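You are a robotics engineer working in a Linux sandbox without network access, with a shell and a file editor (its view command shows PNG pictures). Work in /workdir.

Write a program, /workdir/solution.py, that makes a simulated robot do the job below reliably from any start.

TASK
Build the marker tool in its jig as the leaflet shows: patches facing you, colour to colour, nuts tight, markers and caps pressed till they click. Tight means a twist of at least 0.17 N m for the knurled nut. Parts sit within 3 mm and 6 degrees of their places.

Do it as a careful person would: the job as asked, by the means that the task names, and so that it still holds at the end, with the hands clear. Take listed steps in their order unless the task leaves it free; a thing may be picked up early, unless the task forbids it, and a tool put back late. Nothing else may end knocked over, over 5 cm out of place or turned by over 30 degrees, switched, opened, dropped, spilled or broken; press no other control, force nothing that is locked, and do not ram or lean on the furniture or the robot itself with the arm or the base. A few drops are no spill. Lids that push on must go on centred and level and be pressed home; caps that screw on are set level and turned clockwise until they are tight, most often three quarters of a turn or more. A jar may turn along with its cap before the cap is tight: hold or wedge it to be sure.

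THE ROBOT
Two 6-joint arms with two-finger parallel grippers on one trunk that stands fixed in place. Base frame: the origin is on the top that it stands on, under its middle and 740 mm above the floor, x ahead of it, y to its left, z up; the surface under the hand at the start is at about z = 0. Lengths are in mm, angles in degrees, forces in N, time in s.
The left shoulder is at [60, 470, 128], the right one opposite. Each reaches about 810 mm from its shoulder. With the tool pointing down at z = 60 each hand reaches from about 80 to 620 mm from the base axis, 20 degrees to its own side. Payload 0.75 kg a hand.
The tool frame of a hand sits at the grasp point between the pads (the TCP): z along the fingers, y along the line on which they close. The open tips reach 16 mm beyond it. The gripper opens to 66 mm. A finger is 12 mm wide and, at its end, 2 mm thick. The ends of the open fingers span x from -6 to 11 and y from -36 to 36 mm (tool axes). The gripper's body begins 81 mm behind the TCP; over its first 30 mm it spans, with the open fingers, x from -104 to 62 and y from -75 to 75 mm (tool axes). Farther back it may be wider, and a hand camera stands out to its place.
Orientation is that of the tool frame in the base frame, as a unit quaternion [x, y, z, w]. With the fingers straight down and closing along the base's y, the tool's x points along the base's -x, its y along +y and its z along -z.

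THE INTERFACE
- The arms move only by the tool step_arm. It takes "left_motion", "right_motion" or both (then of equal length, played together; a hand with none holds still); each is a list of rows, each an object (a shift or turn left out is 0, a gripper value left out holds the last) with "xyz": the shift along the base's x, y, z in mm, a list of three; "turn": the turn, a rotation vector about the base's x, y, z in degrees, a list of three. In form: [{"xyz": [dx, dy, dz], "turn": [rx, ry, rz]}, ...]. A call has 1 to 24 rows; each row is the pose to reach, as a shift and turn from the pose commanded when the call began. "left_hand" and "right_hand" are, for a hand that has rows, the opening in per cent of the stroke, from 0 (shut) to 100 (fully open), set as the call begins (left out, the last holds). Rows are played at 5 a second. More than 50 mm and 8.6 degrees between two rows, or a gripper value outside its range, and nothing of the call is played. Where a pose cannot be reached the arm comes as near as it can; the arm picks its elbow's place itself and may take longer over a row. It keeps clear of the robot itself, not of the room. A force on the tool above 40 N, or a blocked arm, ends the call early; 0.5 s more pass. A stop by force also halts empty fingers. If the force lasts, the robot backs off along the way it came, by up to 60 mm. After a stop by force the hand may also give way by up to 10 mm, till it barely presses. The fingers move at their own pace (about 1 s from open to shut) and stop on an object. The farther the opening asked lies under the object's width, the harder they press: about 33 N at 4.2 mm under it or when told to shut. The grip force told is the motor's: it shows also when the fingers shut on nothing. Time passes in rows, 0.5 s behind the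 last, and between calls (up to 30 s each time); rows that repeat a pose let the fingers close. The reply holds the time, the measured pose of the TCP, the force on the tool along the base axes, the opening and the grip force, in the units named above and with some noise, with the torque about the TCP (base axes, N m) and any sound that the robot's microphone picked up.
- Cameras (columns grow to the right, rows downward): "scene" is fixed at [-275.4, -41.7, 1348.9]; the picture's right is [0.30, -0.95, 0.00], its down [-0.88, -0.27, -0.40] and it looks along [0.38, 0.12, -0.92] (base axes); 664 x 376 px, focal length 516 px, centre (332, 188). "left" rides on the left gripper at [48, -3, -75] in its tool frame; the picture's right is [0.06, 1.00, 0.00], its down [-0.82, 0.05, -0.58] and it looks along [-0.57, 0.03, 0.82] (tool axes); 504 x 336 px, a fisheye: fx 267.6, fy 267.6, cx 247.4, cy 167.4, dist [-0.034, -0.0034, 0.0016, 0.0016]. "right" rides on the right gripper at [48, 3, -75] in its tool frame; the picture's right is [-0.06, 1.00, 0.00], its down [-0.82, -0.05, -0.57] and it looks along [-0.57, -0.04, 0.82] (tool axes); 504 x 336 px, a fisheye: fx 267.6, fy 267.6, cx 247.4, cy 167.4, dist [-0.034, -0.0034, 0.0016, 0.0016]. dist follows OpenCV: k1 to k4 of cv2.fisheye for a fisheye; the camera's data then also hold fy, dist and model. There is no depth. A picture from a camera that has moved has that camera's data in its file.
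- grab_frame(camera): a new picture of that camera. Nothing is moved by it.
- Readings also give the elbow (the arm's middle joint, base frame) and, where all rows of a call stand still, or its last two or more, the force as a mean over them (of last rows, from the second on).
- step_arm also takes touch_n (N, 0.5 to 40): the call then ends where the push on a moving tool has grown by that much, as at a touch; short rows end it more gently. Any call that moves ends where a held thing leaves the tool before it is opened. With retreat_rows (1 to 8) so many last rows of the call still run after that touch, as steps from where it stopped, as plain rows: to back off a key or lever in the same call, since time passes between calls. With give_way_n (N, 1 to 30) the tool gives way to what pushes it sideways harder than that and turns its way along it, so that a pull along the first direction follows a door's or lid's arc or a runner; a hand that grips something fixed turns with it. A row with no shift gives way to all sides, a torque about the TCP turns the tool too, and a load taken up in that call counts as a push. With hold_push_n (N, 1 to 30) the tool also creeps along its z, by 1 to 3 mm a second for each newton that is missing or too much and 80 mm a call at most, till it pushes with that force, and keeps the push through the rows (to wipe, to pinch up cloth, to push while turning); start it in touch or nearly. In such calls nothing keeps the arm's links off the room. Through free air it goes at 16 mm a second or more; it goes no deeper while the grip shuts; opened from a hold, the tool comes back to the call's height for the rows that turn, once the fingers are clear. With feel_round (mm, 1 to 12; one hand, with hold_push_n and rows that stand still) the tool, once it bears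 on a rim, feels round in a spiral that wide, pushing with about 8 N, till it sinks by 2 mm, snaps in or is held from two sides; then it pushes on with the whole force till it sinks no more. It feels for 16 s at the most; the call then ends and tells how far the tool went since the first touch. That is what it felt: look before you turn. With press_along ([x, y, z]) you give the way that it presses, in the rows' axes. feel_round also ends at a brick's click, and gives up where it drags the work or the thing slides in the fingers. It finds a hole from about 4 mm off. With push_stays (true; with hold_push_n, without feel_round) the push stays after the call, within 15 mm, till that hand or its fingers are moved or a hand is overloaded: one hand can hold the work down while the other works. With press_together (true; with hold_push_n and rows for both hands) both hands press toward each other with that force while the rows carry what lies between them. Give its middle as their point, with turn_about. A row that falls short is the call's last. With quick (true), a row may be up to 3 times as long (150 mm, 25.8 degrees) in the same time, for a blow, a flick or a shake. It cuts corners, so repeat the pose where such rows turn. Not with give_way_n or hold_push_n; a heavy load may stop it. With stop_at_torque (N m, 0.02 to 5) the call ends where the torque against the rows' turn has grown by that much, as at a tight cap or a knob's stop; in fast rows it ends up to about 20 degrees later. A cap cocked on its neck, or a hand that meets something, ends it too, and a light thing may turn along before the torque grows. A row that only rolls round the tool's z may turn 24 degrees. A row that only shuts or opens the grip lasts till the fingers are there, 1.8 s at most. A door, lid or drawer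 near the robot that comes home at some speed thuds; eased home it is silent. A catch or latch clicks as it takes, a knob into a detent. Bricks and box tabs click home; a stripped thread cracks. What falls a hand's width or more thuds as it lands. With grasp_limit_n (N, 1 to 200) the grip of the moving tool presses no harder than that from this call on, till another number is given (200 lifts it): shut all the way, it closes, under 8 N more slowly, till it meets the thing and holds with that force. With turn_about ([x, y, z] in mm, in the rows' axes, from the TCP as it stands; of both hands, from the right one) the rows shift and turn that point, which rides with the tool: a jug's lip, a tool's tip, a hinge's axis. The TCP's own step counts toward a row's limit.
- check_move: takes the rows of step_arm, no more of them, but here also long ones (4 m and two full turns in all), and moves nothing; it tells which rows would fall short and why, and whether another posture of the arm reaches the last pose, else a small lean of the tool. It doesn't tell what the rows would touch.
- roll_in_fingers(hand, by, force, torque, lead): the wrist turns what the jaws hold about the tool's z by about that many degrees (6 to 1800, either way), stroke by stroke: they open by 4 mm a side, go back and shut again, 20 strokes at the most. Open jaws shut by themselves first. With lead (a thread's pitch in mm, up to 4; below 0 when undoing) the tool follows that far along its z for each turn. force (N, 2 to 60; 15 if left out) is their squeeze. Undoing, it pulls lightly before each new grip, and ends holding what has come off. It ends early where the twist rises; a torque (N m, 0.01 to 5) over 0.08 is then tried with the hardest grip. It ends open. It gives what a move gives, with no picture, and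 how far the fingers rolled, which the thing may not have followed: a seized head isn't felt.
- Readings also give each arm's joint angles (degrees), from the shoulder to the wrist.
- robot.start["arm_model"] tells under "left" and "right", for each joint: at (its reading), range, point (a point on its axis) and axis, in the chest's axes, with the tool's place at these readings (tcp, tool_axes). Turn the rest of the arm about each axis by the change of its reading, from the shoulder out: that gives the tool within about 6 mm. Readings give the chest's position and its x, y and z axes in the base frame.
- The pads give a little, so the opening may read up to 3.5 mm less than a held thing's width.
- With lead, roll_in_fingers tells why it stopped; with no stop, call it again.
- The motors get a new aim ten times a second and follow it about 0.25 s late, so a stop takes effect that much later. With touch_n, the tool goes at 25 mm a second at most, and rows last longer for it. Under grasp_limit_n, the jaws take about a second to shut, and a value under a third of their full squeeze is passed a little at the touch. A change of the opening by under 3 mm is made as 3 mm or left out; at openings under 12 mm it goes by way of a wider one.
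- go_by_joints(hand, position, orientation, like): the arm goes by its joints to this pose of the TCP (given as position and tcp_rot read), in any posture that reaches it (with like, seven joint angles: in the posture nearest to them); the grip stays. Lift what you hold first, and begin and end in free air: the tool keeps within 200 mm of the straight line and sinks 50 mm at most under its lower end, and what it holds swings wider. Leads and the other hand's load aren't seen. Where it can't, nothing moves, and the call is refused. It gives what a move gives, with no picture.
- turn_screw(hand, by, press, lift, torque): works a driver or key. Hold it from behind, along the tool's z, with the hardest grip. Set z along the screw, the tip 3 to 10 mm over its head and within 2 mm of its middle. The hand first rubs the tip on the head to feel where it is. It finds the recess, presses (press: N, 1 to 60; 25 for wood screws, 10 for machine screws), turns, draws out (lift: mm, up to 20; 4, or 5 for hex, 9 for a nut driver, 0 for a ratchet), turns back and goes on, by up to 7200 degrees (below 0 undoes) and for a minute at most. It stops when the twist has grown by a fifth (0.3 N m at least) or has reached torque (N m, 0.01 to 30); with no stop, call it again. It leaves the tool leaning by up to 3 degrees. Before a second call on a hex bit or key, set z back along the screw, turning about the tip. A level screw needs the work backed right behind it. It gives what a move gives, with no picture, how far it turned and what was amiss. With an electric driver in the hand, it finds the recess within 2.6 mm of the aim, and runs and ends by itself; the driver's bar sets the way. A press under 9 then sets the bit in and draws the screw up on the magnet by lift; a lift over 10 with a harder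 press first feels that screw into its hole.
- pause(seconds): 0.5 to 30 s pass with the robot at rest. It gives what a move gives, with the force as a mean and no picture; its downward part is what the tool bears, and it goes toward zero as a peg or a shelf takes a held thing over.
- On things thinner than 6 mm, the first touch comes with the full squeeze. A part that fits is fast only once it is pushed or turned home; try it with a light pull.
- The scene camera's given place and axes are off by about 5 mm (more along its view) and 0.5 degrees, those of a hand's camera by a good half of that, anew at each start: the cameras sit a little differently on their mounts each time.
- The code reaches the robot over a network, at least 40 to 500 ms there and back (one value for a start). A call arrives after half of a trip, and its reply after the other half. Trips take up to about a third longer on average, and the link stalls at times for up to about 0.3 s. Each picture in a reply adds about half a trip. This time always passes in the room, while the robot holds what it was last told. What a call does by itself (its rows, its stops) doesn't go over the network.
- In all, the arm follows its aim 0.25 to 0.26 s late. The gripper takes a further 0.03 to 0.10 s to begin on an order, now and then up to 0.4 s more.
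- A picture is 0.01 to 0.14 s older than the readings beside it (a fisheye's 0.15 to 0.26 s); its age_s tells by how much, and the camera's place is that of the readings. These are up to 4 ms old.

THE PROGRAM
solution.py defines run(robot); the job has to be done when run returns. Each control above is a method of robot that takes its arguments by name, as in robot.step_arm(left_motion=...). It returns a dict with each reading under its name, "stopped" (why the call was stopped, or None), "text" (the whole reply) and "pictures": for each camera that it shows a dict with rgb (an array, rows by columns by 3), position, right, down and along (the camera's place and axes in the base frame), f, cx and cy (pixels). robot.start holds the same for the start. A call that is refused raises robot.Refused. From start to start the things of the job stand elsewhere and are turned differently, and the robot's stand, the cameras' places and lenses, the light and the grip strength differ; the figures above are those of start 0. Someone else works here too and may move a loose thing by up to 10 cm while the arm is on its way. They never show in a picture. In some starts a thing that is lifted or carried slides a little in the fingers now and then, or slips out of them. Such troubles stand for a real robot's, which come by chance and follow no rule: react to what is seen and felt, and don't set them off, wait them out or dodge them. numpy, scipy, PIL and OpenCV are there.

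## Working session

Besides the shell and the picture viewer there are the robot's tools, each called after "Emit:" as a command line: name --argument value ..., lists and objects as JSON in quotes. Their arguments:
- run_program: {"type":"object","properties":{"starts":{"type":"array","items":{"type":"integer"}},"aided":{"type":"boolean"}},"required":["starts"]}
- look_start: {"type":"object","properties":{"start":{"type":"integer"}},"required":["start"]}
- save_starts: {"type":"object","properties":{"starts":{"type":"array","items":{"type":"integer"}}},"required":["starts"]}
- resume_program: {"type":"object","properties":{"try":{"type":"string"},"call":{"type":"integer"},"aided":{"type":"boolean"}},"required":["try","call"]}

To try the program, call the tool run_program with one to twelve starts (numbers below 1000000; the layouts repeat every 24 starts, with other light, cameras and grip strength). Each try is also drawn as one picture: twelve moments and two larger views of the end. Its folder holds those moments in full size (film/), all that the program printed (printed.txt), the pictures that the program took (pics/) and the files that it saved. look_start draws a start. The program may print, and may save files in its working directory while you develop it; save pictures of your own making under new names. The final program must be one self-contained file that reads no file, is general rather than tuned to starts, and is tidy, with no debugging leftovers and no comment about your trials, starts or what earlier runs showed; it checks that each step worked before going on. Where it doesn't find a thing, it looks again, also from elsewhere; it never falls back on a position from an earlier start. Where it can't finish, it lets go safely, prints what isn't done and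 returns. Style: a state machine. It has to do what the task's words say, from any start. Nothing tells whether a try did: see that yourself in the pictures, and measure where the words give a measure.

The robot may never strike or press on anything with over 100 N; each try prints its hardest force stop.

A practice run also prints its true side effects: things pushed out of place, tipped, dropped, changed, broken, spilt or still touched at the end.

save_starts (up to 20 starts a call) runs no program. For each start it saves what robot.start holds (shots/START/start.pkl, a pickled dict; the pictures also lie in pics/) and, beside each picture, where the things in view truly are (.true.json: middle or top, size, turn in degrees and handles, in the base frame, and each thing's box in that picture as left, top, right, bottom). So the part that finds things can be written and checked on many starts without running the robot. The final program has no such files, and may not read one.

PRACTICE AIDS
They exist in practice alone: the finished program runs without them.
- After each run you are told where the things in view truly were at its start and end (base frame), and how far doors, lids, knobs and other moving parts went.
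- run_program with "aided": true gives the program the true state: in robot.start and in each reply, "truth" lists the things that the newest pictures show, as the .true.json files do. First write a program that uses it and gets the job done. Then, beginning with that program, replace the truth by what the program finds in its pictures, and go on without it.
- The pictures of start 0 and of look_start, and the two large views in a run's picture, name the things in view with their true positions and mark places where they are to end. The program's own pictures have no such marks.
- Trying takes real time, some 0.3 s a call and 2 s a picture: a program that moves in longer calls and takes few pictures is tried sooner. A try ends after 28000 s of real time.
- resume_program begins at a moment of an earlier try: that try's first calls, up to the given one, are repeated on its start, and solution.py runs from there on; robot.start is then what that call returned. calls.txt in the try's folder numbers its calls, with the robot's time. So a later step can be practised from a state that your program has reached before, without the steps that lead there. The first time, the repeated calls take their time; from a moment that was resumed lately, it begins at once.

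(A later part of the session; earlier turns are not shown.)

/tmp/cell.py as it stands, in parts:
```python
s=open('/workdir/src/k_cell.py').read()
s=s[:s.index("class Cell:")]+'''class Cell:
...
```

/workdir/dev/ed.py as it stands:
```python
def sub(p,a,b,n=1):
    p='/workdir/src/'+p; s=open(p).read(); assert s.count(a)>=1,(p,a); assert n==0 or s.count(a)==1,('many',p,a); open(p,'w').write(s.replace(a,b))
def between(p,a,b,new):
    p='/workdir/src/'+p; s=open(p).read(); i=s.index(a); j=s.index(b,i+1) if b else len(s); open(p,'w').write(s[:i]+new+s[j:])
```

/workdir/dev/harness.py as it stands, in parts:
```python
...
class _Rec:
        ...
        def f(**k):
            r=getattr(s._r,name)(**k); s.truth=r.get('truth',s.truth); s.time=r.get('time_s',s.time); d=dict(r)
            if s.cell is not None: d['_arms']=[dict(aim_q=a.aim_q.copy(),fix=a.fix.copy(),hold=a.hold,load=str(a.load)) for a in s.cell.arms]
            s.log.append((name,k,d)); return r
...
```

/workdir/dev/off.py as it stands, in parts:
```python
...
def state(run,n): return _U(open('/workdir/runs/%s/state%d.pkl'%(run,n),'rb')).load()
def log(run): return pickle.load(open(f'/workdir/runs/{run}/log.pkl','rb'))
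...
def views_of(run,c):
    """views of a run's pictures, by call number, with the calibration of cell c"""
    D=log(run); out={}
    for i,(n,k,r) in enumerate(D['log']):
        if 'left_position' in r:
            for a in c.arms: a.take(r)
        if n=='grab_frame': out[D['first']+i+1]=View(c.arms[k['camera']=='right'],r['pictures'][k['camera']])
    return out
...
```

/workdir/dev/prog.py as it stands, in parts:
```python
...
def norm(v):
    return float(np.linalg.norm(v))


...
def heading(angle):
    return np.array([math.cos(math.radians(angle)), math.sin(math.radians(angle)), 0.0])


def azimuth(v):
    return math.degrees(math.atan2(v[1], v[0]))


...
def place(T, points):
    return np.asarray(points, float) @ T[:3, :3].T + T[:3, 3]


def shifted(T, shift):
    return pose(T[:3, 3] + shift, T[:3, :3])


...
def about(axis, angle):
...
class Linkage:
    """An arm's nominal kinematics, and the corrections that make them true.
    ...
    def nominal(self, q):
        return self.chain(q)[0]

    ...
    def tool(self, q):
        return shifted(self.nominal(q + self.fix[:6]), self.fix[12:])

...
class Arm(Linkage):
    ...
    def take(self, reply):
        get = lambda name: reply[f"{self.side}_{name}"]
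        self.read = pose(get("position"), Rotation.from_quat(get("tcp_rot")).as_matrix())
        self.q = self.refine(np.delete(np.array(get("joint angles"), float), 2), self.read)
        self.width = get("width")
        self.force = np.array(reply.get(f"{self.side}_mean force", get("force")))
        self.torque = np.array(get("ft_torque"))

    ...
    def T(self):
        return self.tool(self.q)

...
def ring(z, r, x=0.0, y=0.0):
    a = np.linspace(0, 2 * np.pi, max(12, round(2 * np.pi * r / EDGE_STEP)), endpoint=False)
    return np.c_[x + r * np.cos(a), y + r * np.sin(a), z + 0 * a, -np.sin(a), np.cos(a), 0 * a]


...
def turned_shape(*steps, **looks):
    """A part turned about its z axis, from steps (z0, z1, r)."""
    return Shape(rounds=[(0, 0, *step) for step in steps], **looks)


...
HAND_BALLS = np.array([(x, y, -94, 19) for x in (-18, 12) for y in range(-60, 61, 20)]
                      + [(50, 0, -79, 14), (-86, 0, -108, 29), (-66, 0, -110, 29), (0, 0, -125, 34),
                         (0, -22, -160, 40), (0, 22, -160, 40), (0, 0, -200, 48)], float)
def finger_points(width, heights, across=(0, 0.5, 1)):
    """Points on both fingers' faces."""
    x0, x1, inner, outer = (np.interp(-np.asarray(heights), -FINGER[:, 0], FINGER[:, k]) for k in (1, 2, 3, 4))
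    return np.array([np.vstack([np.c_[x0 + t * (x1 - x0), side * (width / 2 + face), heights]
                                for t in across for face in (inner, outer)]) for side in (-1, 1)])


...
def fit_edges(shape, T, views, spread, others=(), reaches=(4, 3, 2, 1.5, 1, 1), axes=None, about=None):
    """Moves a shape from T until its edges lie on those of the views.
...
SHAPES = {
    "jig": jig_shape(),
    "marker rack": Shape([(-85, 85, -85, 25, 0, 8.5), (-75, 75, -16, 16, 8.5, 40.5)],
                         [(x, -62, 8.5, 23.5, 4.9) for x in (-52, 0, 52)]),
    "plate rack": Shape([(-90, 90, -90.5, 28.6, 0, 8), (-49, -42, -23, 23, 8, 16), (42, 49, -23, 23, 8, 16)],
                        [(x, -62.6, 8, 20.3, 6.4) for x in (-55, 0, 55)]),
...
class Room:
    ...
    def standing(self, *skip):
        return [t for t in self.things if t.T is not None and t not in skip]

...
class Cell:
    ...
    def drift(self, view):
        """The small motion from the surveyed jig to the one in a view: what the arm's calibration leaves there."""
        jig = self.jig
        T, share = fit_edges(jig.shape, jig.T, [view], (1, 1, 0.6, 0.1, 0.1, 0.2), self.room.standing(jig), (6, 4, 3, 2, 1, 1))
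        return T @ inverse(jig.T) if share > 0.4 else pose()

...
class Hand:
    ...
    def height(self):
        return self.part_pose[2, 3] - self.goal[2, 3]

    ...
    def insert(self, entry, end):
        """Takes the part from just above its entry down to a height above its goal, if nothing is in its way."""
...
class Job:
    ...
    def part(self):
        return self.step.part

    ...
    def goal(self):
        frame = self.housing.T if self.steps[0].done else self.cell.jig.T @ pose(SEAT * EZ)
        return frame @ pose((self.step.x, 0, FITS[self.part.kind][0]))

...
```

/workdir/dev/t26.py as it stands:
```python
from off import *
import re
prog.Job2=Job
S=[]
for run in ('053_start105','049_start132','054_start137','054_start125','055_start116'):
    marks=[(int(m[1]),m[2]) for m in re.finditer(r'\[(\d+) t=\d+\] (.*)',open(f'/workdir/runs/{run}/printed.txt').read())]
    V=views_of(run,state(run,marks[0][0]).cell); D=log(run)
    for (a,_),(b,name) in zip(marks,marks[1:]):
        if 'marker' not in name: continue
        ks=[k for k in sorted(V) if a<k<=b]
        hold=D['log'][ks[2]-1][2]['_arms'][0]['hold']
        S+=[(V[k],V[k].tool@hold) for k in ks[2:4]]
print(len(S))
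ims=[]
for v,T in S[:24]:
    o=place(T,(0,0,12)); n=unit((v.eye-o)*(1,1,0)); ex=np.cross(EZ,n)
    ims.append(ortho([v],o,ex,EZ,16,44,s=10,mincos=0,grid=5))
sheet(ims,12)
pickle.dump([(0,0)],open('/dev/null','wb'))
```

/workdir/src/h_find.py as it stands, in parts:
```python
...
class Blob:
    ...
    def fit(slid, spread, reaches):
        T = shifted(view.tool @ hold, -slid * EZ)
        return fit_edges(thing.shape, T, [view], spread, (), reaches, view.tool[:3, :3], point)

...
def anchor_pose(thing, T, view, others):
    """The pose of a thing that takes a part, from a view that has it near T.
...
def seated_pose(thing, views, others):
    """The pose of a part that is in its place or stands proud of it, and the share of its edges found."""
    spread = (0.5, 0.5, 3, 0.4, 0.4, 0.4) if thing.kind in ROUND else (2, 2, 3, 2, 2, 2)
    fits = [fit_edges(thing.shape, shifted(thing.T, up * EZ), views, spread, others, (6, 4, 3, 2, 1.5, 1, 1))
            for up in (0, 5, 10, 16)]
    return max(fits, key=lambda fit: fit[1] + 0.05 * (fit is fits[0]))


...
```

View /workdir/v/a.png

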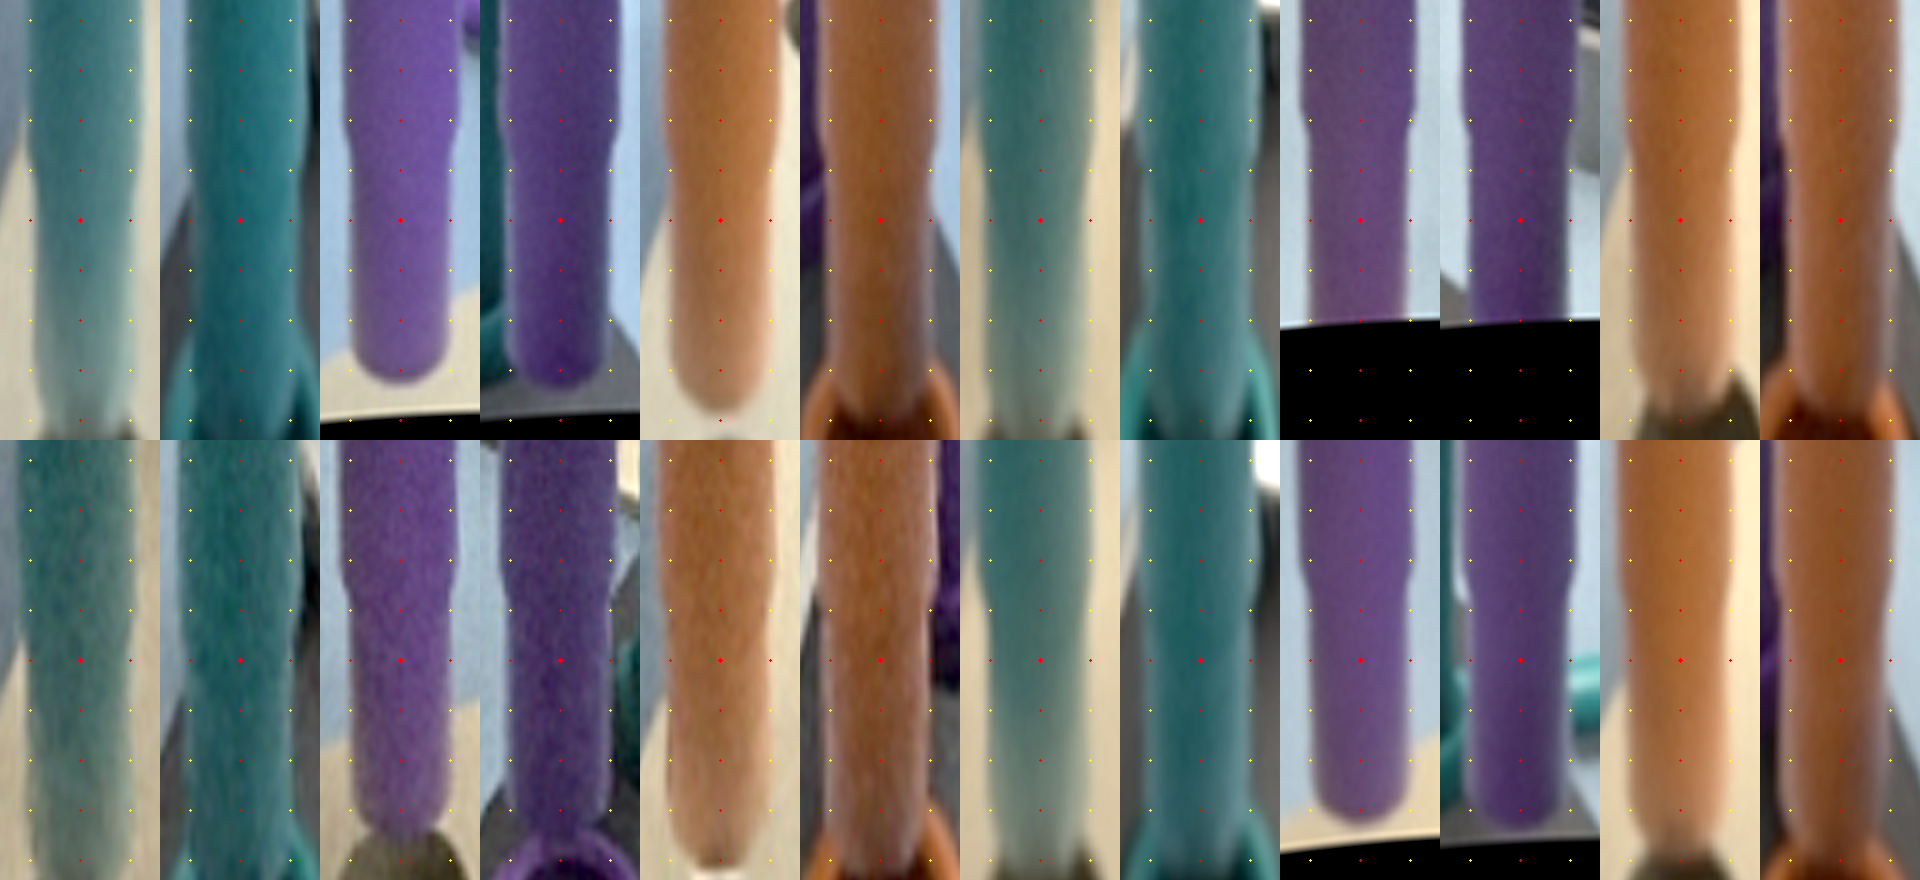

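```bash
cd /workdir/dev && python3 - <<'E'
from off import *
import re
prog.Job2=Job
D=log('055_start116'); L=Linkage('right')
print(state('055_start116',1025).cell.right.fix)
for i,(n,k,r) in enumerate(D['log']):
    if 'out of reach' in r.get('text','') and i<1050:
        q=np.delete(np.array(r['right_joint angles']),2); T=L.nominal(q); print(T)
        P=place(T,finger_points(r['right_width'],np.linspace(16,-80,25)).reshape(-1,3))
        for z0 in range(0,160,15):
            m=(P[:,2]>=z0)&(P[:,2]<z0+15)
            if m.any(): print(z0,np.hypot(*P[m,:2].T).min().round(1))
        B=place(T,HAND_BALLS[:,:3]); print(np.c_[B[:,2],np.hypot(*B[:,:2].T)-HAND_BALLS[:,3]].T.round(0))
        print(k)
E
```

```text
[-1.72  0.01 -0.32  5.65  0.79 -1.84 -2.34 -1.13 -0.41 -0.15 -0.31 -0.    0.83 -2.55  2.04]
[[ -0.28   0.96  -0.08  74.47]
 [  0.83   0.28   0.49 -29.56]
 [  0.49   0.07  -0.87  25.58]
 [  0.     0.     0.     1.  ]]
0 64.1
15 58.0
30 55.1
45 53.5
60 53.6
75 54.8
90 61.5
105 99.3
[[ 94.  96.  97.  99. 100. 101. 103. 109. 110. 112. 113. 115. 116. 118. 119.  78.  89. 134. 163. 166. 200.]
 [ 92.  93.  98. 106. 117. 129. 143.  66.  67.  73.  83.  95. 110. 125.  58. 158. 142.  89.  91. 108. 107.]]
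{'right_motion': [{'xyz': [-1.4990196613790658, 5.260111371507804, -8.248435135710082], 'turn': [-0.07939807552812496, 0.004121432212988218, 0.17258699547395198]}, {'xyz': [-2.8982898924323734, 10.395319111560141, -17.116034853237096], 'turn': [-0.22030052845762774, 0.35691146769628374, -0.5027466549838396]}, {'xyz': [-2.8982898924323734, 10.395319111560141, -17.116034853237096], 'turn': [-0.22030052845762774, 0.35691146769628374, -0.5027466549838396]}, {'xyz': [-2.8982898924323734, 10.395319111560141, -17.116034853237096], 'turn': [-0.22030052845762774, 0.35691146769628374, -0.5027466549838396]}]}
[[ -0.36   0.93  -0.07  76.58]
 [  0.8    0.35   0.48 -44.56]
 [  0.47   0.12  -0.87  52.15]
 [  0.     0.     0.     1.  ]]
30 68.4
45 66.9
60 66.6
75 66.9
90 67.9
105 69.7
120 82.5
135 119.6
[[119. 121. 123. 126. 128. 130. 133. 133. 135. 137. 140. 142. 145. 147. 145. 106. 117. 161. 189. 194. 227.]
 [111. 111. 113. 119. 127. 137. 149.  85.  84.  87.  94. 103. 115. 128.  63. 173. 157. 102. 106. 118. 120.]]
{'right_motion': [{'xyz': [-1.0815695273565922, 2.6110675718785643, -1.9820395548098304], 'turn': [0.2117543115479888, 3.0884540342533637, -6.74779884713132]}, {'xyz': [-2.1336352096128053, 5.198760968708612, -3.9696543134471938], 'turn': [0.3885593969881756, 6.206635522938371, -13.489430659098742]}, {'xyz': [-3.155618611727675, 7.762838824328412, -5.9632423218088775], 'turn': [0.5295550262170418, 9.35250349787848, -20.22539976959973]}, {'xyz': [-4.146960291978502, 10.303045921354752, -7.9632011520234585], 'turn': [0.6338790674753905, 12.524139171650763, -26.956166025625695]}, {'xyz': [-5.107119946553908, 12.819113148971425, -9.969927144759936], 'turn': [0.700652506127843, 15.719738989101929, -33.68214520239063]}, {'xyz': [-6.035576542811086, 15.310757483385103, -11.983814651825924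], 'turn': [0.7289637919152114, 18.937608411629977, -40.40370911082094]}, {'xyz': [-6.931828441287834, 17.77768199100909, -14.005255279871221], 'turn': [0.7178522312603174, 22.176156343720397, -47.121185375349555]}, {'xyz': [-7.795393506567095, 20.219575854408973, -16.034637136014652], 'turn': [0.6662901079672023, 25.433890121407075, -53.83485685144014]}, {'xyz': [-8.625809207097447, 22.63611442102382, -18.072344076206747], 'turn': [0.5731631712828861, 28.709410990222334, -60.54496064214451]}, {'xyz': [-9.422632704079888, 25.026959274647496, -20.118754957140226], 'turn': [0.4372490724779348, 32.00141000594088, -67.25168666051745]}, {'xyz': [-10.18544092953843, 27.391758329631998, -22.174242892518976], 'turn': [0.25719325674648463, 35.30866429503112, -73.95517566915986]}, {'xyz': [-10.913830653696337, 29.73014594775006, -24.239174514489036], 'turn': [0.031481722201819086, 38.630033613105496, -80.65551670855743]}, {'xyz': [-11.60741854178822, 32.041743077629334, -26.31390924103229], 'turn': [-0.24159006343991915, 41.9644571385647, -87.35274380092869]}, {'xyz': [-12.26584120044069, 34.326157416644676, -28.398798550119352], 'turn': [-0.5639529525428816, 45.31095043462851, -94.04683178422329]}, {'xyz': [-12.88875521376194, 36.582983595133584, -30.49418526140937], 'turn': [-0.9378056755346466, 48.66860250536903, -100.73769108930672]}, {'xyz': [-13.475837169284944, 38.81180338277187, -32.60040282627992], 'turn': [-1.3656634833565897, 52.03657285920152, -107.42516121890768]}, {'xyz': [-14.026783673913982, 41.012185916925375, -34.717774626961074], 'turn': [-1.85041551889667, 55.41408847506915, -114.10900261497476]}, {'xyz': [-14.541311360027834, 43.183687952767585, -36.84661328554077], 'turn': [-2.3953929885871896, 58.800440540128875, -120.78888650520912]}, {'xyz': [-15.01915688189925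, 45.32585413493091, -38.98721998359713], 'turn': [-3.0044507636095132, 62.19498078996967, -127.46438219053896]}, {'xyz': [-15.460076902592775, 47.43821729043492, -41.139883793207474], 'turn': [-3.6820657761434434, 65.59711722867847, -134.13494106004083]}, {'xyz': [-15.863848071506837, 49.52029874260967, -43.30488102006811], 'turn': [-4.433456554454471, 69.00630892963024, -140.79987637927394]}, {'xyz': [-16.23026699273099, 51.571608645714576, -45.482474559453294], 'turn': [-5.264729552765748, 72.42205950860615, -147.45833756431205]}, {'xyz': [-16.559150184391186, 53.591646339923514, -47.67291326572442], 'turn': [-6.183059708635571, 75.8439087034948, -154.10927718559114]}, {'xyz': [-16.850334029159086, 55.57990072633007, -49.87643133609308], 'turn': [-7.196915091343437, 79.271421266131, -160.75140828087032]}], 'right_hand': 33.63636363636363}
```

```bash
cd /workdir && cat >> dev/t26.py <<'E'
def shape(z0,r0,z1,rr,rb=5.7):
    return turned_shape((z0,z1,r0),(z1,82.3,rb),(82.3, 84.6, 6.85), (84.6, 100, 5.2), (100, 105.6, 4.6), (105.6, 114.7, 3),(114.7, 119, 1.7), (119, 122, 1.1), smooth=True, marks=[ring(*c) for c in ((z0,rr),(84.6, 6.85), (84.6, 5.2), (105.6, 4.3), (114.7, 1.8))])
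def score(sh):
    R=[fit_edges(sh,T,[v],(0.4,0.4,0.5,1,0.6,1),(),(4,3,2,1.5,1,1),v.tool[:3,:3],(0,0,58)) for v,T in S]
    d=np.array([(r[0][:3,3]-T[:3,3])@about(2,azimuth(T[:3,3]-v.eye)) for r,(v,T) in zip(R,S)])
    return round(np.mean([r[1] for r in R]),3),d.mean(0),d.std(0)
print('old',score(SHAPES['marker']))
for z0 in (0,1,2):
  for r0 in (4.8,5.0):
    print(z0,r0,score(shape(z0,r0,20,r0)))
print(score(shape(1,4.9,20,4.9,5.85)),score(shape(1,4.9,20,4.9,5.55)),score(shape(0.5,4.9,20,4.3)))
E
cd dev; python3 t26.py
```

```text
30
old (np.float64(0.615), array([-0.57, -0.01,  0.32]), array([0.48, 0.28, 0.55]))
0 4.8 (np.float64(0.694), array([-0.52,  0.04,  0.35]), array([0.54, 0.34, 0.57]))
0 5.0 (np.float64(0.7), array([-0.27,  0.04,  0.36]), array([0.54, 0.31, 0.57]))
1 4.8 (np.float64(0.695), array([-0.92,  0.04,  0.32]), array([0.52, 0.33, 0.57]))
1 5.0 (np.float64(0.702), array([-0.66,  0.03,  0.33]), array([0.54, 0.3 , 0.57]))
2 4.8 (np.float64(0.692), array([-1.24,  0.04,  0.3 ]), array([0.58, 0.33, 0.57]))
2 5.0 (np.float64(0.698), array([-1.  ,  0.03,  0.31]), array([0.61, 0.3 , 0.57]))
(np.float64(0.697), array([-0.67,  0.04,  0.31]), array([0.55, 0.31, 0.56])) (np.float64(0.683), array([-0.91,  0.03,  0.34]), array([0.51, 0.32, 0.57])) (np.float64(0.704), array([-0.55,  0.03,  0.35]), array([0.63, 0.32, 0.57]))
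```

```bash
cd /workdir && python3 - <<'E'
import sys; sys.path.insert(0,'dev')
from ed import *
between('f_parts.py','    "marker": turned_shape','    "cap": turned','''    "marker": turned_shape((0, 20, 5), (20, 82.3, 5.7), (82.3, 84.6, 6.85), (84.6, 100, 5.2), (100, 105.6, 4.6),
                           (105.6, 114.7, 3), (114.7, 119, 1.7), (119, 122, 1.1), smooth=True, marks=[
        ring(*circle) for circle in ((0, 5), (84.6, 6.85), (84.6, 5.2), (105.6, 4.3), (114.7, 1.8))]),
''')
between('h_find.py','def anchor_pose(','def seated_pose(','''def anchor_pose(thing, T, views, others):
    """The pose of a thing that takes a part, from views along one line that have it near T.

    A marker's tip has play, and shows so nearly from the side that its distance can't be told from its height.
    """
    axes, tip = about(2, azimuth(thing.middle - views[-1].eye)), thing.kind == "marker"
    spread = (0.2, 1.5, 1.5) if tip else (0.7, 0.7, 0.5)
    shifts = [(0, 0), (0, -2.2), (0, 2.2)] if tip else [(0, 0)] + [1.5 * heading(a)[:2] for a in range(0, 360, 60)]
    fits = [fit_edges(thing.shape, shifted(T, axes[:, :2] @ shift), views, (*spread, 0.1, 0.1, 0.2), others, axes=axes)
            for shift in shifts]
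    found, share = max(fits, key=lambda fit: fit[1] + 0.03 * (fit is fits[0]))
    print("  anchor", (found[:3, 3] - T[:3, 3]) @ axes, round(share, 2))  # DEV
    if tip:
        found[2, 3] = T[2, 3]
    return found if share > 0.2 else T


''')
E
cat > dev/t27.py <<'E'
from off import *
import re,io,contextlib
prog.Job2=Job
for run in ('053_start105','054_start137','054_start125','055_start116'):
    marks=[(int(m[1]),m[2]) for m in re.finditer(r'\[(\d+) t=\d+\] (.*)',open(f'/workdir/runs/{run}/printed.txt').read())]
    V=views_of(run,state(run,marks[0][0]).cell); D=log(run)
    for (a,_),(b,name) in zip(marks,marks[1:]):
        if 'marker' not in name: continue
        job=state(run,a); c=job.cell; job.step=[s for s in job.steps if str(s.part)==name][0]; m=job.anchor; part=job.part
        ks=[k for k in sorted(V) if a<k<=b and D['log'][k-1][2]['_arms'][0]['load']!='None'][1:]
        for k1,k2 in zip(ks[::2],ks[1::2]):
            part.T=V[k2].tool@D['log'][k2][2]['_arms'][0]['hold']; o=c.room.standing(m); E=c.drift(V[k2])@m.T; ax=about(2,azimuth(m.middle-V[k2].eye))
            with contextlib.redirect_stdout(io.StringIO()) as f:
                R=[anchor_pose(m,E,vs,o) for vs in ([V[k1]],[V[k2]],[V[k1],V[k2]])]
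            print(run[:3],name,'drift',(E[:3,3]-m.T[:3,3])@ax,*[(T[:3,3]-m.T[:3,3])@ax for T in R],[l.split()[-1] for l in f.getvalue().splitlines()])
E
cd dev; python3 t27.py
```

```text
053 teal marker drift [-0.7  -0.17 -0.31] [-1.28 -0.39 -0.78] [-1.31 -0.64 -0.72] [-1.25 -0.48 -0.95] ['0.7', '0.6', '0.69']
053 purple marker drift [-0.02 -0.67 -0.03] [-0.02 -0.67 -0.03] [-1.14 -0.56 -0.7 ] [-1.14 -0.56 -0.7 ] ['0.0', '0.28', '0.28']
053 orange marker drift [-0.52  0.02 -0.28] [ 0.1  -1.02 -0.62] [-0.07 -0.96 -0.49] [ 0.21 -1.   -0.86] ['0.66', '0.62', '0.69']
054 teal marker drift [ 0.43  0.09 -0.24] [ 0.76 -0.58 -0.53] [ 0.04 -0.71 -0.57] [ 0.68 -0.67 -0.88] ['0.62', '0.52', '0.6']
054 purple marker drift [0.63 0.31 0.15] [ 0.55 -0.16 -0.2 ] [ 0.19 -0.1  -0.22] [ 0.55 -0.14 -0.44] ['0.61', '0.52', '0.59']
054 orange marker drift [ 0.5   0.25 -0.02] [ 0.33 -1.22 -0.35] [ 0.08 -0.63 -0.2 ] [ 0.26 -0.95 -0.23] ['0.72', '0.64', '0.66']
054 teal marker drift [ 1.51  0.07 -0.99] [ 1.07  0.11 -1.32] [ 0.71  0.25 -1.33] [ 0.99  0.17 -1.54] ['0.7', '0.58', '0.67']
054 purple marker drift [1.33 1.15 0.83] [1.33 1.15 0.83] [0.54 0.61 0.34] [0.54 0.61 0.34] ['0.0', '0.45', '0.45']
054 orange marker drift [1.09 0.99 0.38] [1.15 0.49 0.03] [0.95 0.44 0.27] [ 1.13  0.45 -0.02] ['0.78', '0.74', '0.8']
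055 teal marker drift [ 0.92 -0.04  0.62] [0.59 1.01 0.21] [-0.24  1.17  0.61] [0.11 1.14 0.15] ['0.72', '0.67', '0.73']
055 teal marker drift [ 0.82 -0.08  0.61] [0.22 1.03 0.32] [-0.69  1.29  0.65] [-0.21  1.2   0.34] ['0.74', '0.71', '0.73']
055 teal marker drift [ 0.79 -0.16  0.68] [0.24 1.13 0.27] [-0.47  1.29  0.7 ] [-0.18  1.27  0.38] ['0.74', '0.67', '0.72']
055 teal marker drift [0.95 0.18 0.69] [0.34 1.09 0.36] [-0.32  1.49  0.78] [0.29 1.25 0.14] ['0.65', '0.67', '0.66']
055 purple marker drift [0.6  0.33 0.1 ] [-1.34  0.29 -0.1 ] [-1.03  0.2  -0.22] [-0.55  0.19 -0.68] ['0.45', '0.62', '0.65']
055 purple marker drift [0.79 0.26 0.26] [-0.28 -0.07 -0.17] [-0.62  0.76 -0.34] [-0.77  0.73 -0.35] ['0.21', '0.61', '0.63']
055 purple marker drift [0.69 0.15 0.3 ] [0.69 0.15 0.3 ] [-0.35  0.57 -0.43] [-0.35  0.57 -0.43] ['0.05', '0.58', '0.58']
055 orange marker drift [ 0.81  0.43 -0.06] [ 0.91  0.55 -0.47] [0.03 0.66 0.01] [ 0.8   0.62 -0.61] ['0.7', '0.65', '0.7']
```

```bash
cd /workdir && cat > dev/t28.py <<'E'
from off import *
import re,io,contextlib
prog.Job2=Job
# every swing of a cap: where the cap's rim was before and after, against the marker's nominal axis and its measured side
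for run in ('053_start105','054_start137','054_start125','055_start116'):
    marks=[(int(m[1]),m[2]) for m in re.finditer(r'\[(\d+) t=\d+\] (.*)',open(f'/workdir/runs/{run}/printed.txt').read())]
    c0=state(run,marks[0][0]).cell; V=views_of(run,c0); D=log(run); G=D['log']; L=c0.left
    for (a,_),(b,name) in zip(marks,marks[1:]+[(len(G),'orange cap')]):
        if 'cap' not in name: continue
        job=state(run,a); c=job.cell; job.step=[s for s in job.steps if str(s.part)==name][0]; m=job.anchor; part=job.part
        def Q(i): L.take(G[i][2]); return L.q.copy()
        for i in range(a+1,b-1):
            n,k,r=G[i]
            if n!='step_arm' or 'left_motion' not in k or r['_arms'][0]['load']!=name: continue
            hold=r['_arms'][0]['hold']; q0,q1=Q(i-1),Q(i); P0,P1=[(L.tool(q)@hold)[:3,3]-job.goal[:3,3] for q in(q0,q1)]
            d=G[i+1][2]['_arms'][0]['aim_q']-q0
            if not(20.5<P0[2]<28 and norm(P0[:2])<5 and d[1]>1 and P1[2]<22.5 and abs(d[2])<.6): continue
            ks=[k for k in sorted(V) if k<=i][-2:]; part.T=V[ks[1]].tool@hold; ax=about(2,azimuth(m.middle-V[ks[1]].eye))
            with contextlib.redirect_stdout(io.StringIO()): T=anchor_pose(m,m.T,[V[k] for k in ks],c.room.standing(m))
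            lat=(place(T,(0,0,105))-place(m.T,(0,0,105)))@ax[:,1]
            print(run[:3],name[:6],'IN ' if P1[2]<16.5 else '   ','from',P0@ax-(0,lat,0),'to',P1@ax-(0,lat,0),'dq',q1-q0,'lat %.1f'%lat,'q4 %.0f'%q0[3])
E
cd dev; python3 t28.py
```

```text
Traceback (most recent call last):
  File "/workdir/dev/t28.py", line 15, in <module>
    hold=r['_arms'][0]['hold']; q0,q1=Q(i-1),Q(i); P0,P1=[(L.tool(q)@hold)[:3,3]-job.goal[:3,3] for q in(q0,q1)]
                                      ~^^^^^
  File "/workdir/dev/t28.py", line 11, in Q
    def Q(i): L.take(G[i][2]); return L.q.copy()
              ~~~~~~^^^^^^^^^
  File "/workdir/dev/prog.py", line 257, in take
    self.read = pose(get("position"), Rotation.from_quat(get("tcp_rot")).as_matrix())
                     ~~~^^^^^^^^^^^^
  File "/workdir/dev/prog.py", line 256, in <lambda>
    get = lambda name: reply[f"{self.side}_{name}"]
                       ~~~~~^^^^^^^^^^^^^^^^^^^^^^^
KeyError: 'left_position'
```

```bash
cd /workdir; wc -l src/*.py
```

```text
   214 src/a_core.py
   201 src/b_arm.py
   189 src/c_view.py
   134 src/d_shapes.py
   107 src/e_fit.py
    49 src/f_parts.py
   146 src/g_room.py
   468 src/h_find.py
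   214 src/i_grasp.py
   174 src/k_cell.py
   261 src/l_hands.py
   281 src/m_job.py
  2438 total
```

```bash
cd /workdir; cat src/l_hands.py
```

```text
# ------------------------------------------------------------------ handling

STROKE = 160.0
# Twists in N m as they are read; the wrist's own friction takes about 0.06 of them.
SEATED, TIGHT, AMPLE = 0.16, 0.24, 0.28


class Lost(Trouble):
    """A part is not where it was thought to be."""


class Caught(Trouble):
    """A part has met the rim of its place."""


class Hand:
    """One arm taking one part and bringing it somewhere, by a plan."""

    def __init__(self, cell, part, plan):
        self.cell, self.room, self.part, self.plan, self.arm = cell, cell.room, part, plan, plan.arm
        self.goal, self.taken = plan.target, None
        self.friction = 0.0  # the upward force that is read while the hand sinks freely
        self.least_sure = 0.25

    @property
    def holding(self):
        return self.arm.opening == 0 and -5 < self.arm.width - self.plan.grasp.width < 2.5

    @property
    def part_pose(self):
        return self.arm.T @ self.arm.hold

    @property
    def height(self):
        return self.part_pose[2, 3] - self.goal[2, 3]

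    @property
    def tip(self):
        """The point of the part that enters first, in the tool's frame."""
        return place(self.arm.hold, 65 * EZ * (self.part.kind == "housing"))

    def tool_at(self, above):
        """The tool's pose with the part at a height above its goal."""
        return shifted(self.goal, above * EZ) @ inverse(self.arm.hold)

    def pick(self):
        arm, part, plan = self.arm, self.part, self.plan
        spin = inverse(part.T) @ plan.source
        tool = lambda: part.T @ spin @ inverse(plan.grasp.hold)
        self.cell.travel(arm, reachable(arm, backed(tool(), HOVER)), width=plan.opening)
        views = []
        for distance in (20, 0):
            views.append(self.cell.picture(arm))
            T, sure = refit(part, views, self.room.standing(part))
            print("  pick", part, twist_between(part.T, T), round(sure, 2))  # DEV
            if sure < 0.4:
                raise Lost(f"the {part} is not where it was")
            part.T = T
            if part.kind == "cap" and open_end_lead(part, views, self.room.standing(part)) < -0.1:
                part.T = end_for_end(part)
                raise Trouble(f"the {part} lies the other way round")
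            arm.move(backed(tool(), distance), 14, rest=2)
        arm.settle(tool(), side=0.9, height=0.9, tries=4)
        arm.grip(0, 5, grasp_limit_n=200)
        hold = inverse(arm.T) @ part.T @ spin
        print("  grip", arm.width, twist_between(plan.grasp.hold, hold))  # DEV
        if not self.holding:
            raise Lost(f"the {part} is not between the fingers")
        self.taken = shifted(hold, -place(hold, self.plan.grasp.point)[1] * EY)
        arm.load, arm.hold = part, self.taken

    def lift(self):
        self.arm.move(shifted(self.arm.T, GRIPS[self.part.kind][3] * EZ), 12, rest=2)
        self.look()

    def resume(self):
        """Takes a part that was gripped in its place as fitted, however it is turned about its axis."""
        R = self.part_pose[:3, :3]
        self.goal = pose(self.goal[:3, 3], turn_onto(R[:, 2], self.goal[:3, 2]) @ R)

    def look(self):
        """Takes a picture, and from it how the part sits in the fingers."""
        arm, part = self.arm, self.part
        view = self.cell.picture(arm)
        if not self.holding:
            raise Lost(f"the {part} has left the fingers")
        hold, sure = held_part(view, part, self.taken, self.plan.grasp.point)
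        print("  hold", twist_between(self.taken, hold), round(sure, 2), arm.width)  # DEV
        if sure > self.least_sure:
            arm.hold = hold
            if part.kind == "spring":  # it shows far better against some grounds than others
                self.least_sure = max(self.least_sure, 0.8 * sure)
            elif norm(twist_between(self.taken, hold)) > 3.5:
                self.taken = hold
        return view

    def carry(self, rise):
        self.cell.travel(self.arm, reachable(self.arm, self.tool_at(rise)))

    def align(self, entry, anchor, offset):
        """Brings the part near to where it enters, measuring it against the anchor on the way."""
        arm, planned = self.arm, self.plan.target
        self.friction = 2.0
        for above, side in ((entry + 16, 2.5), (entry + 4, 1.5)):
            arm.move(self.tool_at(above), 14, rest=2)
            self.friction = min(max(self.friction, arm.force[2]), 6.0)
            arm.settle(self.tool_at(above), self.tip, side, 2.0, 3)
            view = self.look()
            T = anchor_pose(anchor, self.cell.drift(view) @ anchor.T, view, self.room.standing(anchor))
            self.goal = shifted(planned, place(T @ inverse(anchor.T), planned[:3, 3]) - planned[:3, 3] + offset)
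            print("  anchor goal", self.goal[:3, 3] - planned[:3, 3], self.friction)  # DEV

    def enter(self, entry, depth):
        """Swings the part through its entry by the shoulder alone, which keeps it best to its line."""
        arm = self.arm
        q = arm.solve(self.tool_at(entry), arm.q)
        if q is None:
            raise Trouble(f"the place of the {self.part} is out of reach")
        poised = arm.tool(q + arm.swing(self.tip, 3))
        arm.settle(poised, self.tip, 0.45, 1.2, 9, 1.5 if self.part.kind in ROUND else 0.35)
        print("  aligned", -arm.miss(poised, self.tip), twist_between(poised, arm.T)[3:])  # DEV
        arm.follow([arm.q + arm.swing(self.tip, entry - depth - self.height)], 3, free=False)
        print("  enter", entry - depth, twist_between(self.goal, self.part_pose), self.arm.force)  # DEV

    def sink(self, above, speed=4.0):
        """Lowers the part toward a height above its goal. Returns the height that it gets to."""
        self.arm.move(self.tool_at(above), speed, free=False)
        print("  sink", above, twist_between(self.goal, self.part_pose), self.arm.force)  # DEV
        if not self.holding:
            raise Lost(f"the {self.part} has left the fingers")
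        return self.height

    def rub(self, entry):
        """Slides a cap that bears on its marker's shoulder to and fro along the line of sight, till it drops."""
        away = heading(azimuth(self.arm.T[:3, 2]))
        for reach in (-1.5, -3, -4.5, -6, -1, 1, 2.5, 4):
            if self.height > entry - 4:
                self.arm.move(shifted(self.tool_at(entry - 6), reach * away), 3, free=False)
                print("  rub", reach, (self.part_pose[:3, 3] - self.goal[:3, 3]) @ about(2, azimuth(away)), self.arm.force)  # DEV

    def insert(self, entry, end):
        """Takes the part from just above its entry down to a height above its goal, if nothing is in its way."""
        self.enter(entry, 7)
        if self.part.kind == "cap":
            self.rub(entry)
        caught = self.height > entry - 4 or self.sink(entry - 12, 3) > entry - 9
        if caught or self.arm.force[2] > self.friction + 4.5 or self.sink(end) > end + 4:
            raise Caught(f"the {self.part} does not go in")

    def start_thread(self, inward):
        """Sets a nut on its stud and gives it a first turn. A nudge or two then tell whether the stud holds it."""
        arm = self.arm
        self.enter(8, 4)
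        turns = np.arange(0, min(arm.q[5] + STROKE, 150), 7.0)
        path = [arm.solve(twisted(self.tool_at(4.5), np.r_[0, 0, 0, 0, 0, -a], self.goal[:3, 3]), arm.q) for a in turns]
        arm.follow([q for q in path if q is not None], free=False)
        before = arm.T
        for reach, most in ((4.5, 1.5), (7.5, 3.8)):
            arm.move(shifted(before, reach * inward + 0.5 * EZ), 3, rest=2, free=False)
            print("  nudge", round(-arm.miss(before) @ inward, 2), self.part_pose[:3, 3] - self.goal[:3, 3], arm.force)  # DEV
            if -arm.miss(before) @ inward < most:
                arm.move(before, 3, free=False)
                return
        raise Caught("the nut does not go onto its stud")

    def press(self):
        """Presses the part straight down, harder and harder, till it clicks. Returns whether it did."""
        arm, before = self.arm, self.cell.clicks
        self.sink(-1, 3)
        touch = arm.aim_q
        for force in (10, 16, 22, 27, 32):
            if self.cell.clicks > before or arm.force[2] > 32:
                break
            aims = arm.subdivide([touch + arm.bend(-force * EZ, self.part_pose[:3, 3])], 3)
            stopped = arm.play(aims + aims[-1:] * 2)["stopped"]
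            print("  press", force, twist_between(self.goal, self.part_pose), arm.force, stopped)  # DEV
            if stopped:
                raise Trouble(f"pressing the {self.part} was stopped: {stopped}")
        arm.play(arm.subdivide([touch], 6))
        return self.cell.clicks > before

    def roll(self, q6, step, **options):
        """Turns the last joint alone, by a step a row."""
        first = self.arm.aim_q
        angles = np.linspace(first[5], q6, math.ceil(abs(q6 - first[5]) / step) + 2)[1:]
        reply = self.arm.play([np.r_[first[:5], angle] for angle in (*angles, q6)], **options)
        if options: print("  roll", round(self.arm.q[5]), self.arm.force, self.arm.torque, (reply["stopped"] or "")[:70])  # DEV
        return reply

    def regrip(self, q6, force):
        """Lets go of a nut on its stud, looks where it is and takes it again with the wrist turned back."""
        arm, nut = self.arm, self.part
        arm.grip(34, 3)
        nut.T, share = fit_edges(nut.shape, nut.T, [self.cell.picture(arm)], (0.7, 0.7, 2, 1, 1, 1), reaches=(6, 4, 3, 2, 1.5, 1))
        print("  nut", twist_between(self.goal, nut.T), round(share, 2), arm.T[:3, 3] - nut.T[:3, 3])  # DEV
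        nut.T = shifted(self.goal, np.clip(nut.T[2, 3] - self.goal[2, 3], 0, 6) * EZ)
        self.roll(q6, 22)
        arm.settle(pose(nut.T[:3, 3] + self.plan.grasp.hold[2, 3] * EZ, arm.T[:3, :3]), side=1, height=1.2, tries=3)
        arm.grip(0, 3, grasp_limit_n=force)
        if not self.holding:
            raise Lost("the nut is not on its stud")

    def screw(self):
        """Spins a nut down its stud, stroke by stroke, and tightens it on its seat."""
        self.arm.load, borne = None, 0.0
        for _ in range(14):
            if borne < SEATED:
                self.regrip(STROKE, 15)
            if borne > SEATED or self.roll(-STROKE, 20, stop_at_torque=0.15)["stopped"]:
                borne = self.tighten()
            if borne > TIGHT:
                return
        raise Trouble("the nut does not get tight")

    def tighten(self):
        """Turns the nut slowly with a firm grip, past a rib of its knurl at most. Returns the twist that it bore."""
        arm, twists, borne = self.arm, [0.0, 0.0], 0.0
        self.regrip(60, 200)
        for _ in range(17):
            self.roll(arm.aim_q[5] - 3, 3)
            twists.append(arm.torque[2])
            borne = max(borne, np.mean(twists[-3:]))
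            if borne > AMPLE or borne > TIGHT and twists[-1] < SEATED:
                break
        print("  tighten", np.array(twists[2:]), round(borne, 2))  # DEV
        self.roll(arm.q[5], 3)
        return borne

    def set_down(self):
        self.carry(50)
        self.arm.move(self.tool_at(12), 14, rest=2)
        self.look()
        self.arm.settle(self.tool_at(5), side=2, height=1.5, tries=2)
        self.sink(-0.3, 3)
        self.release()

    def put_back(self):
        self.goal, self.plan.release = self.plan.source, self.plan.opening
        self.set_down()

    def release(self):
        arm = self.arm
        arm.grip(None, 2)
        arm.load = None
        arm.grip(self.plan.release, 4, grasp_limit_n=200)
        arm.move(backed(arm.T, HOVER), 12, rest=2)

    def withdraw(self, rise):
        """Takes the hand out of a tight place, with the part if it still holds it. Returns whether it does."""
        arm = self.arm
        arm.grip(None, 2)
        if not self.holding:
            arm.load = None
        if arm.load is None and arm.opening == 0 and arm.width > 2:
            arm.grip(arm.width + 10, 4, grasp_limit_n=200)
        T = backed(arm.T, HOVER) if arm.load is None else shifted(arm.T, np.clip(rise - self.height, 0, 70) * EZ)
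        if self.room.clearance(arm, arm.q, arm.width) < 15 and arm.line(T) is not None:
            arm.move(T, 10, rest=2)
        return arm.load is not None
```

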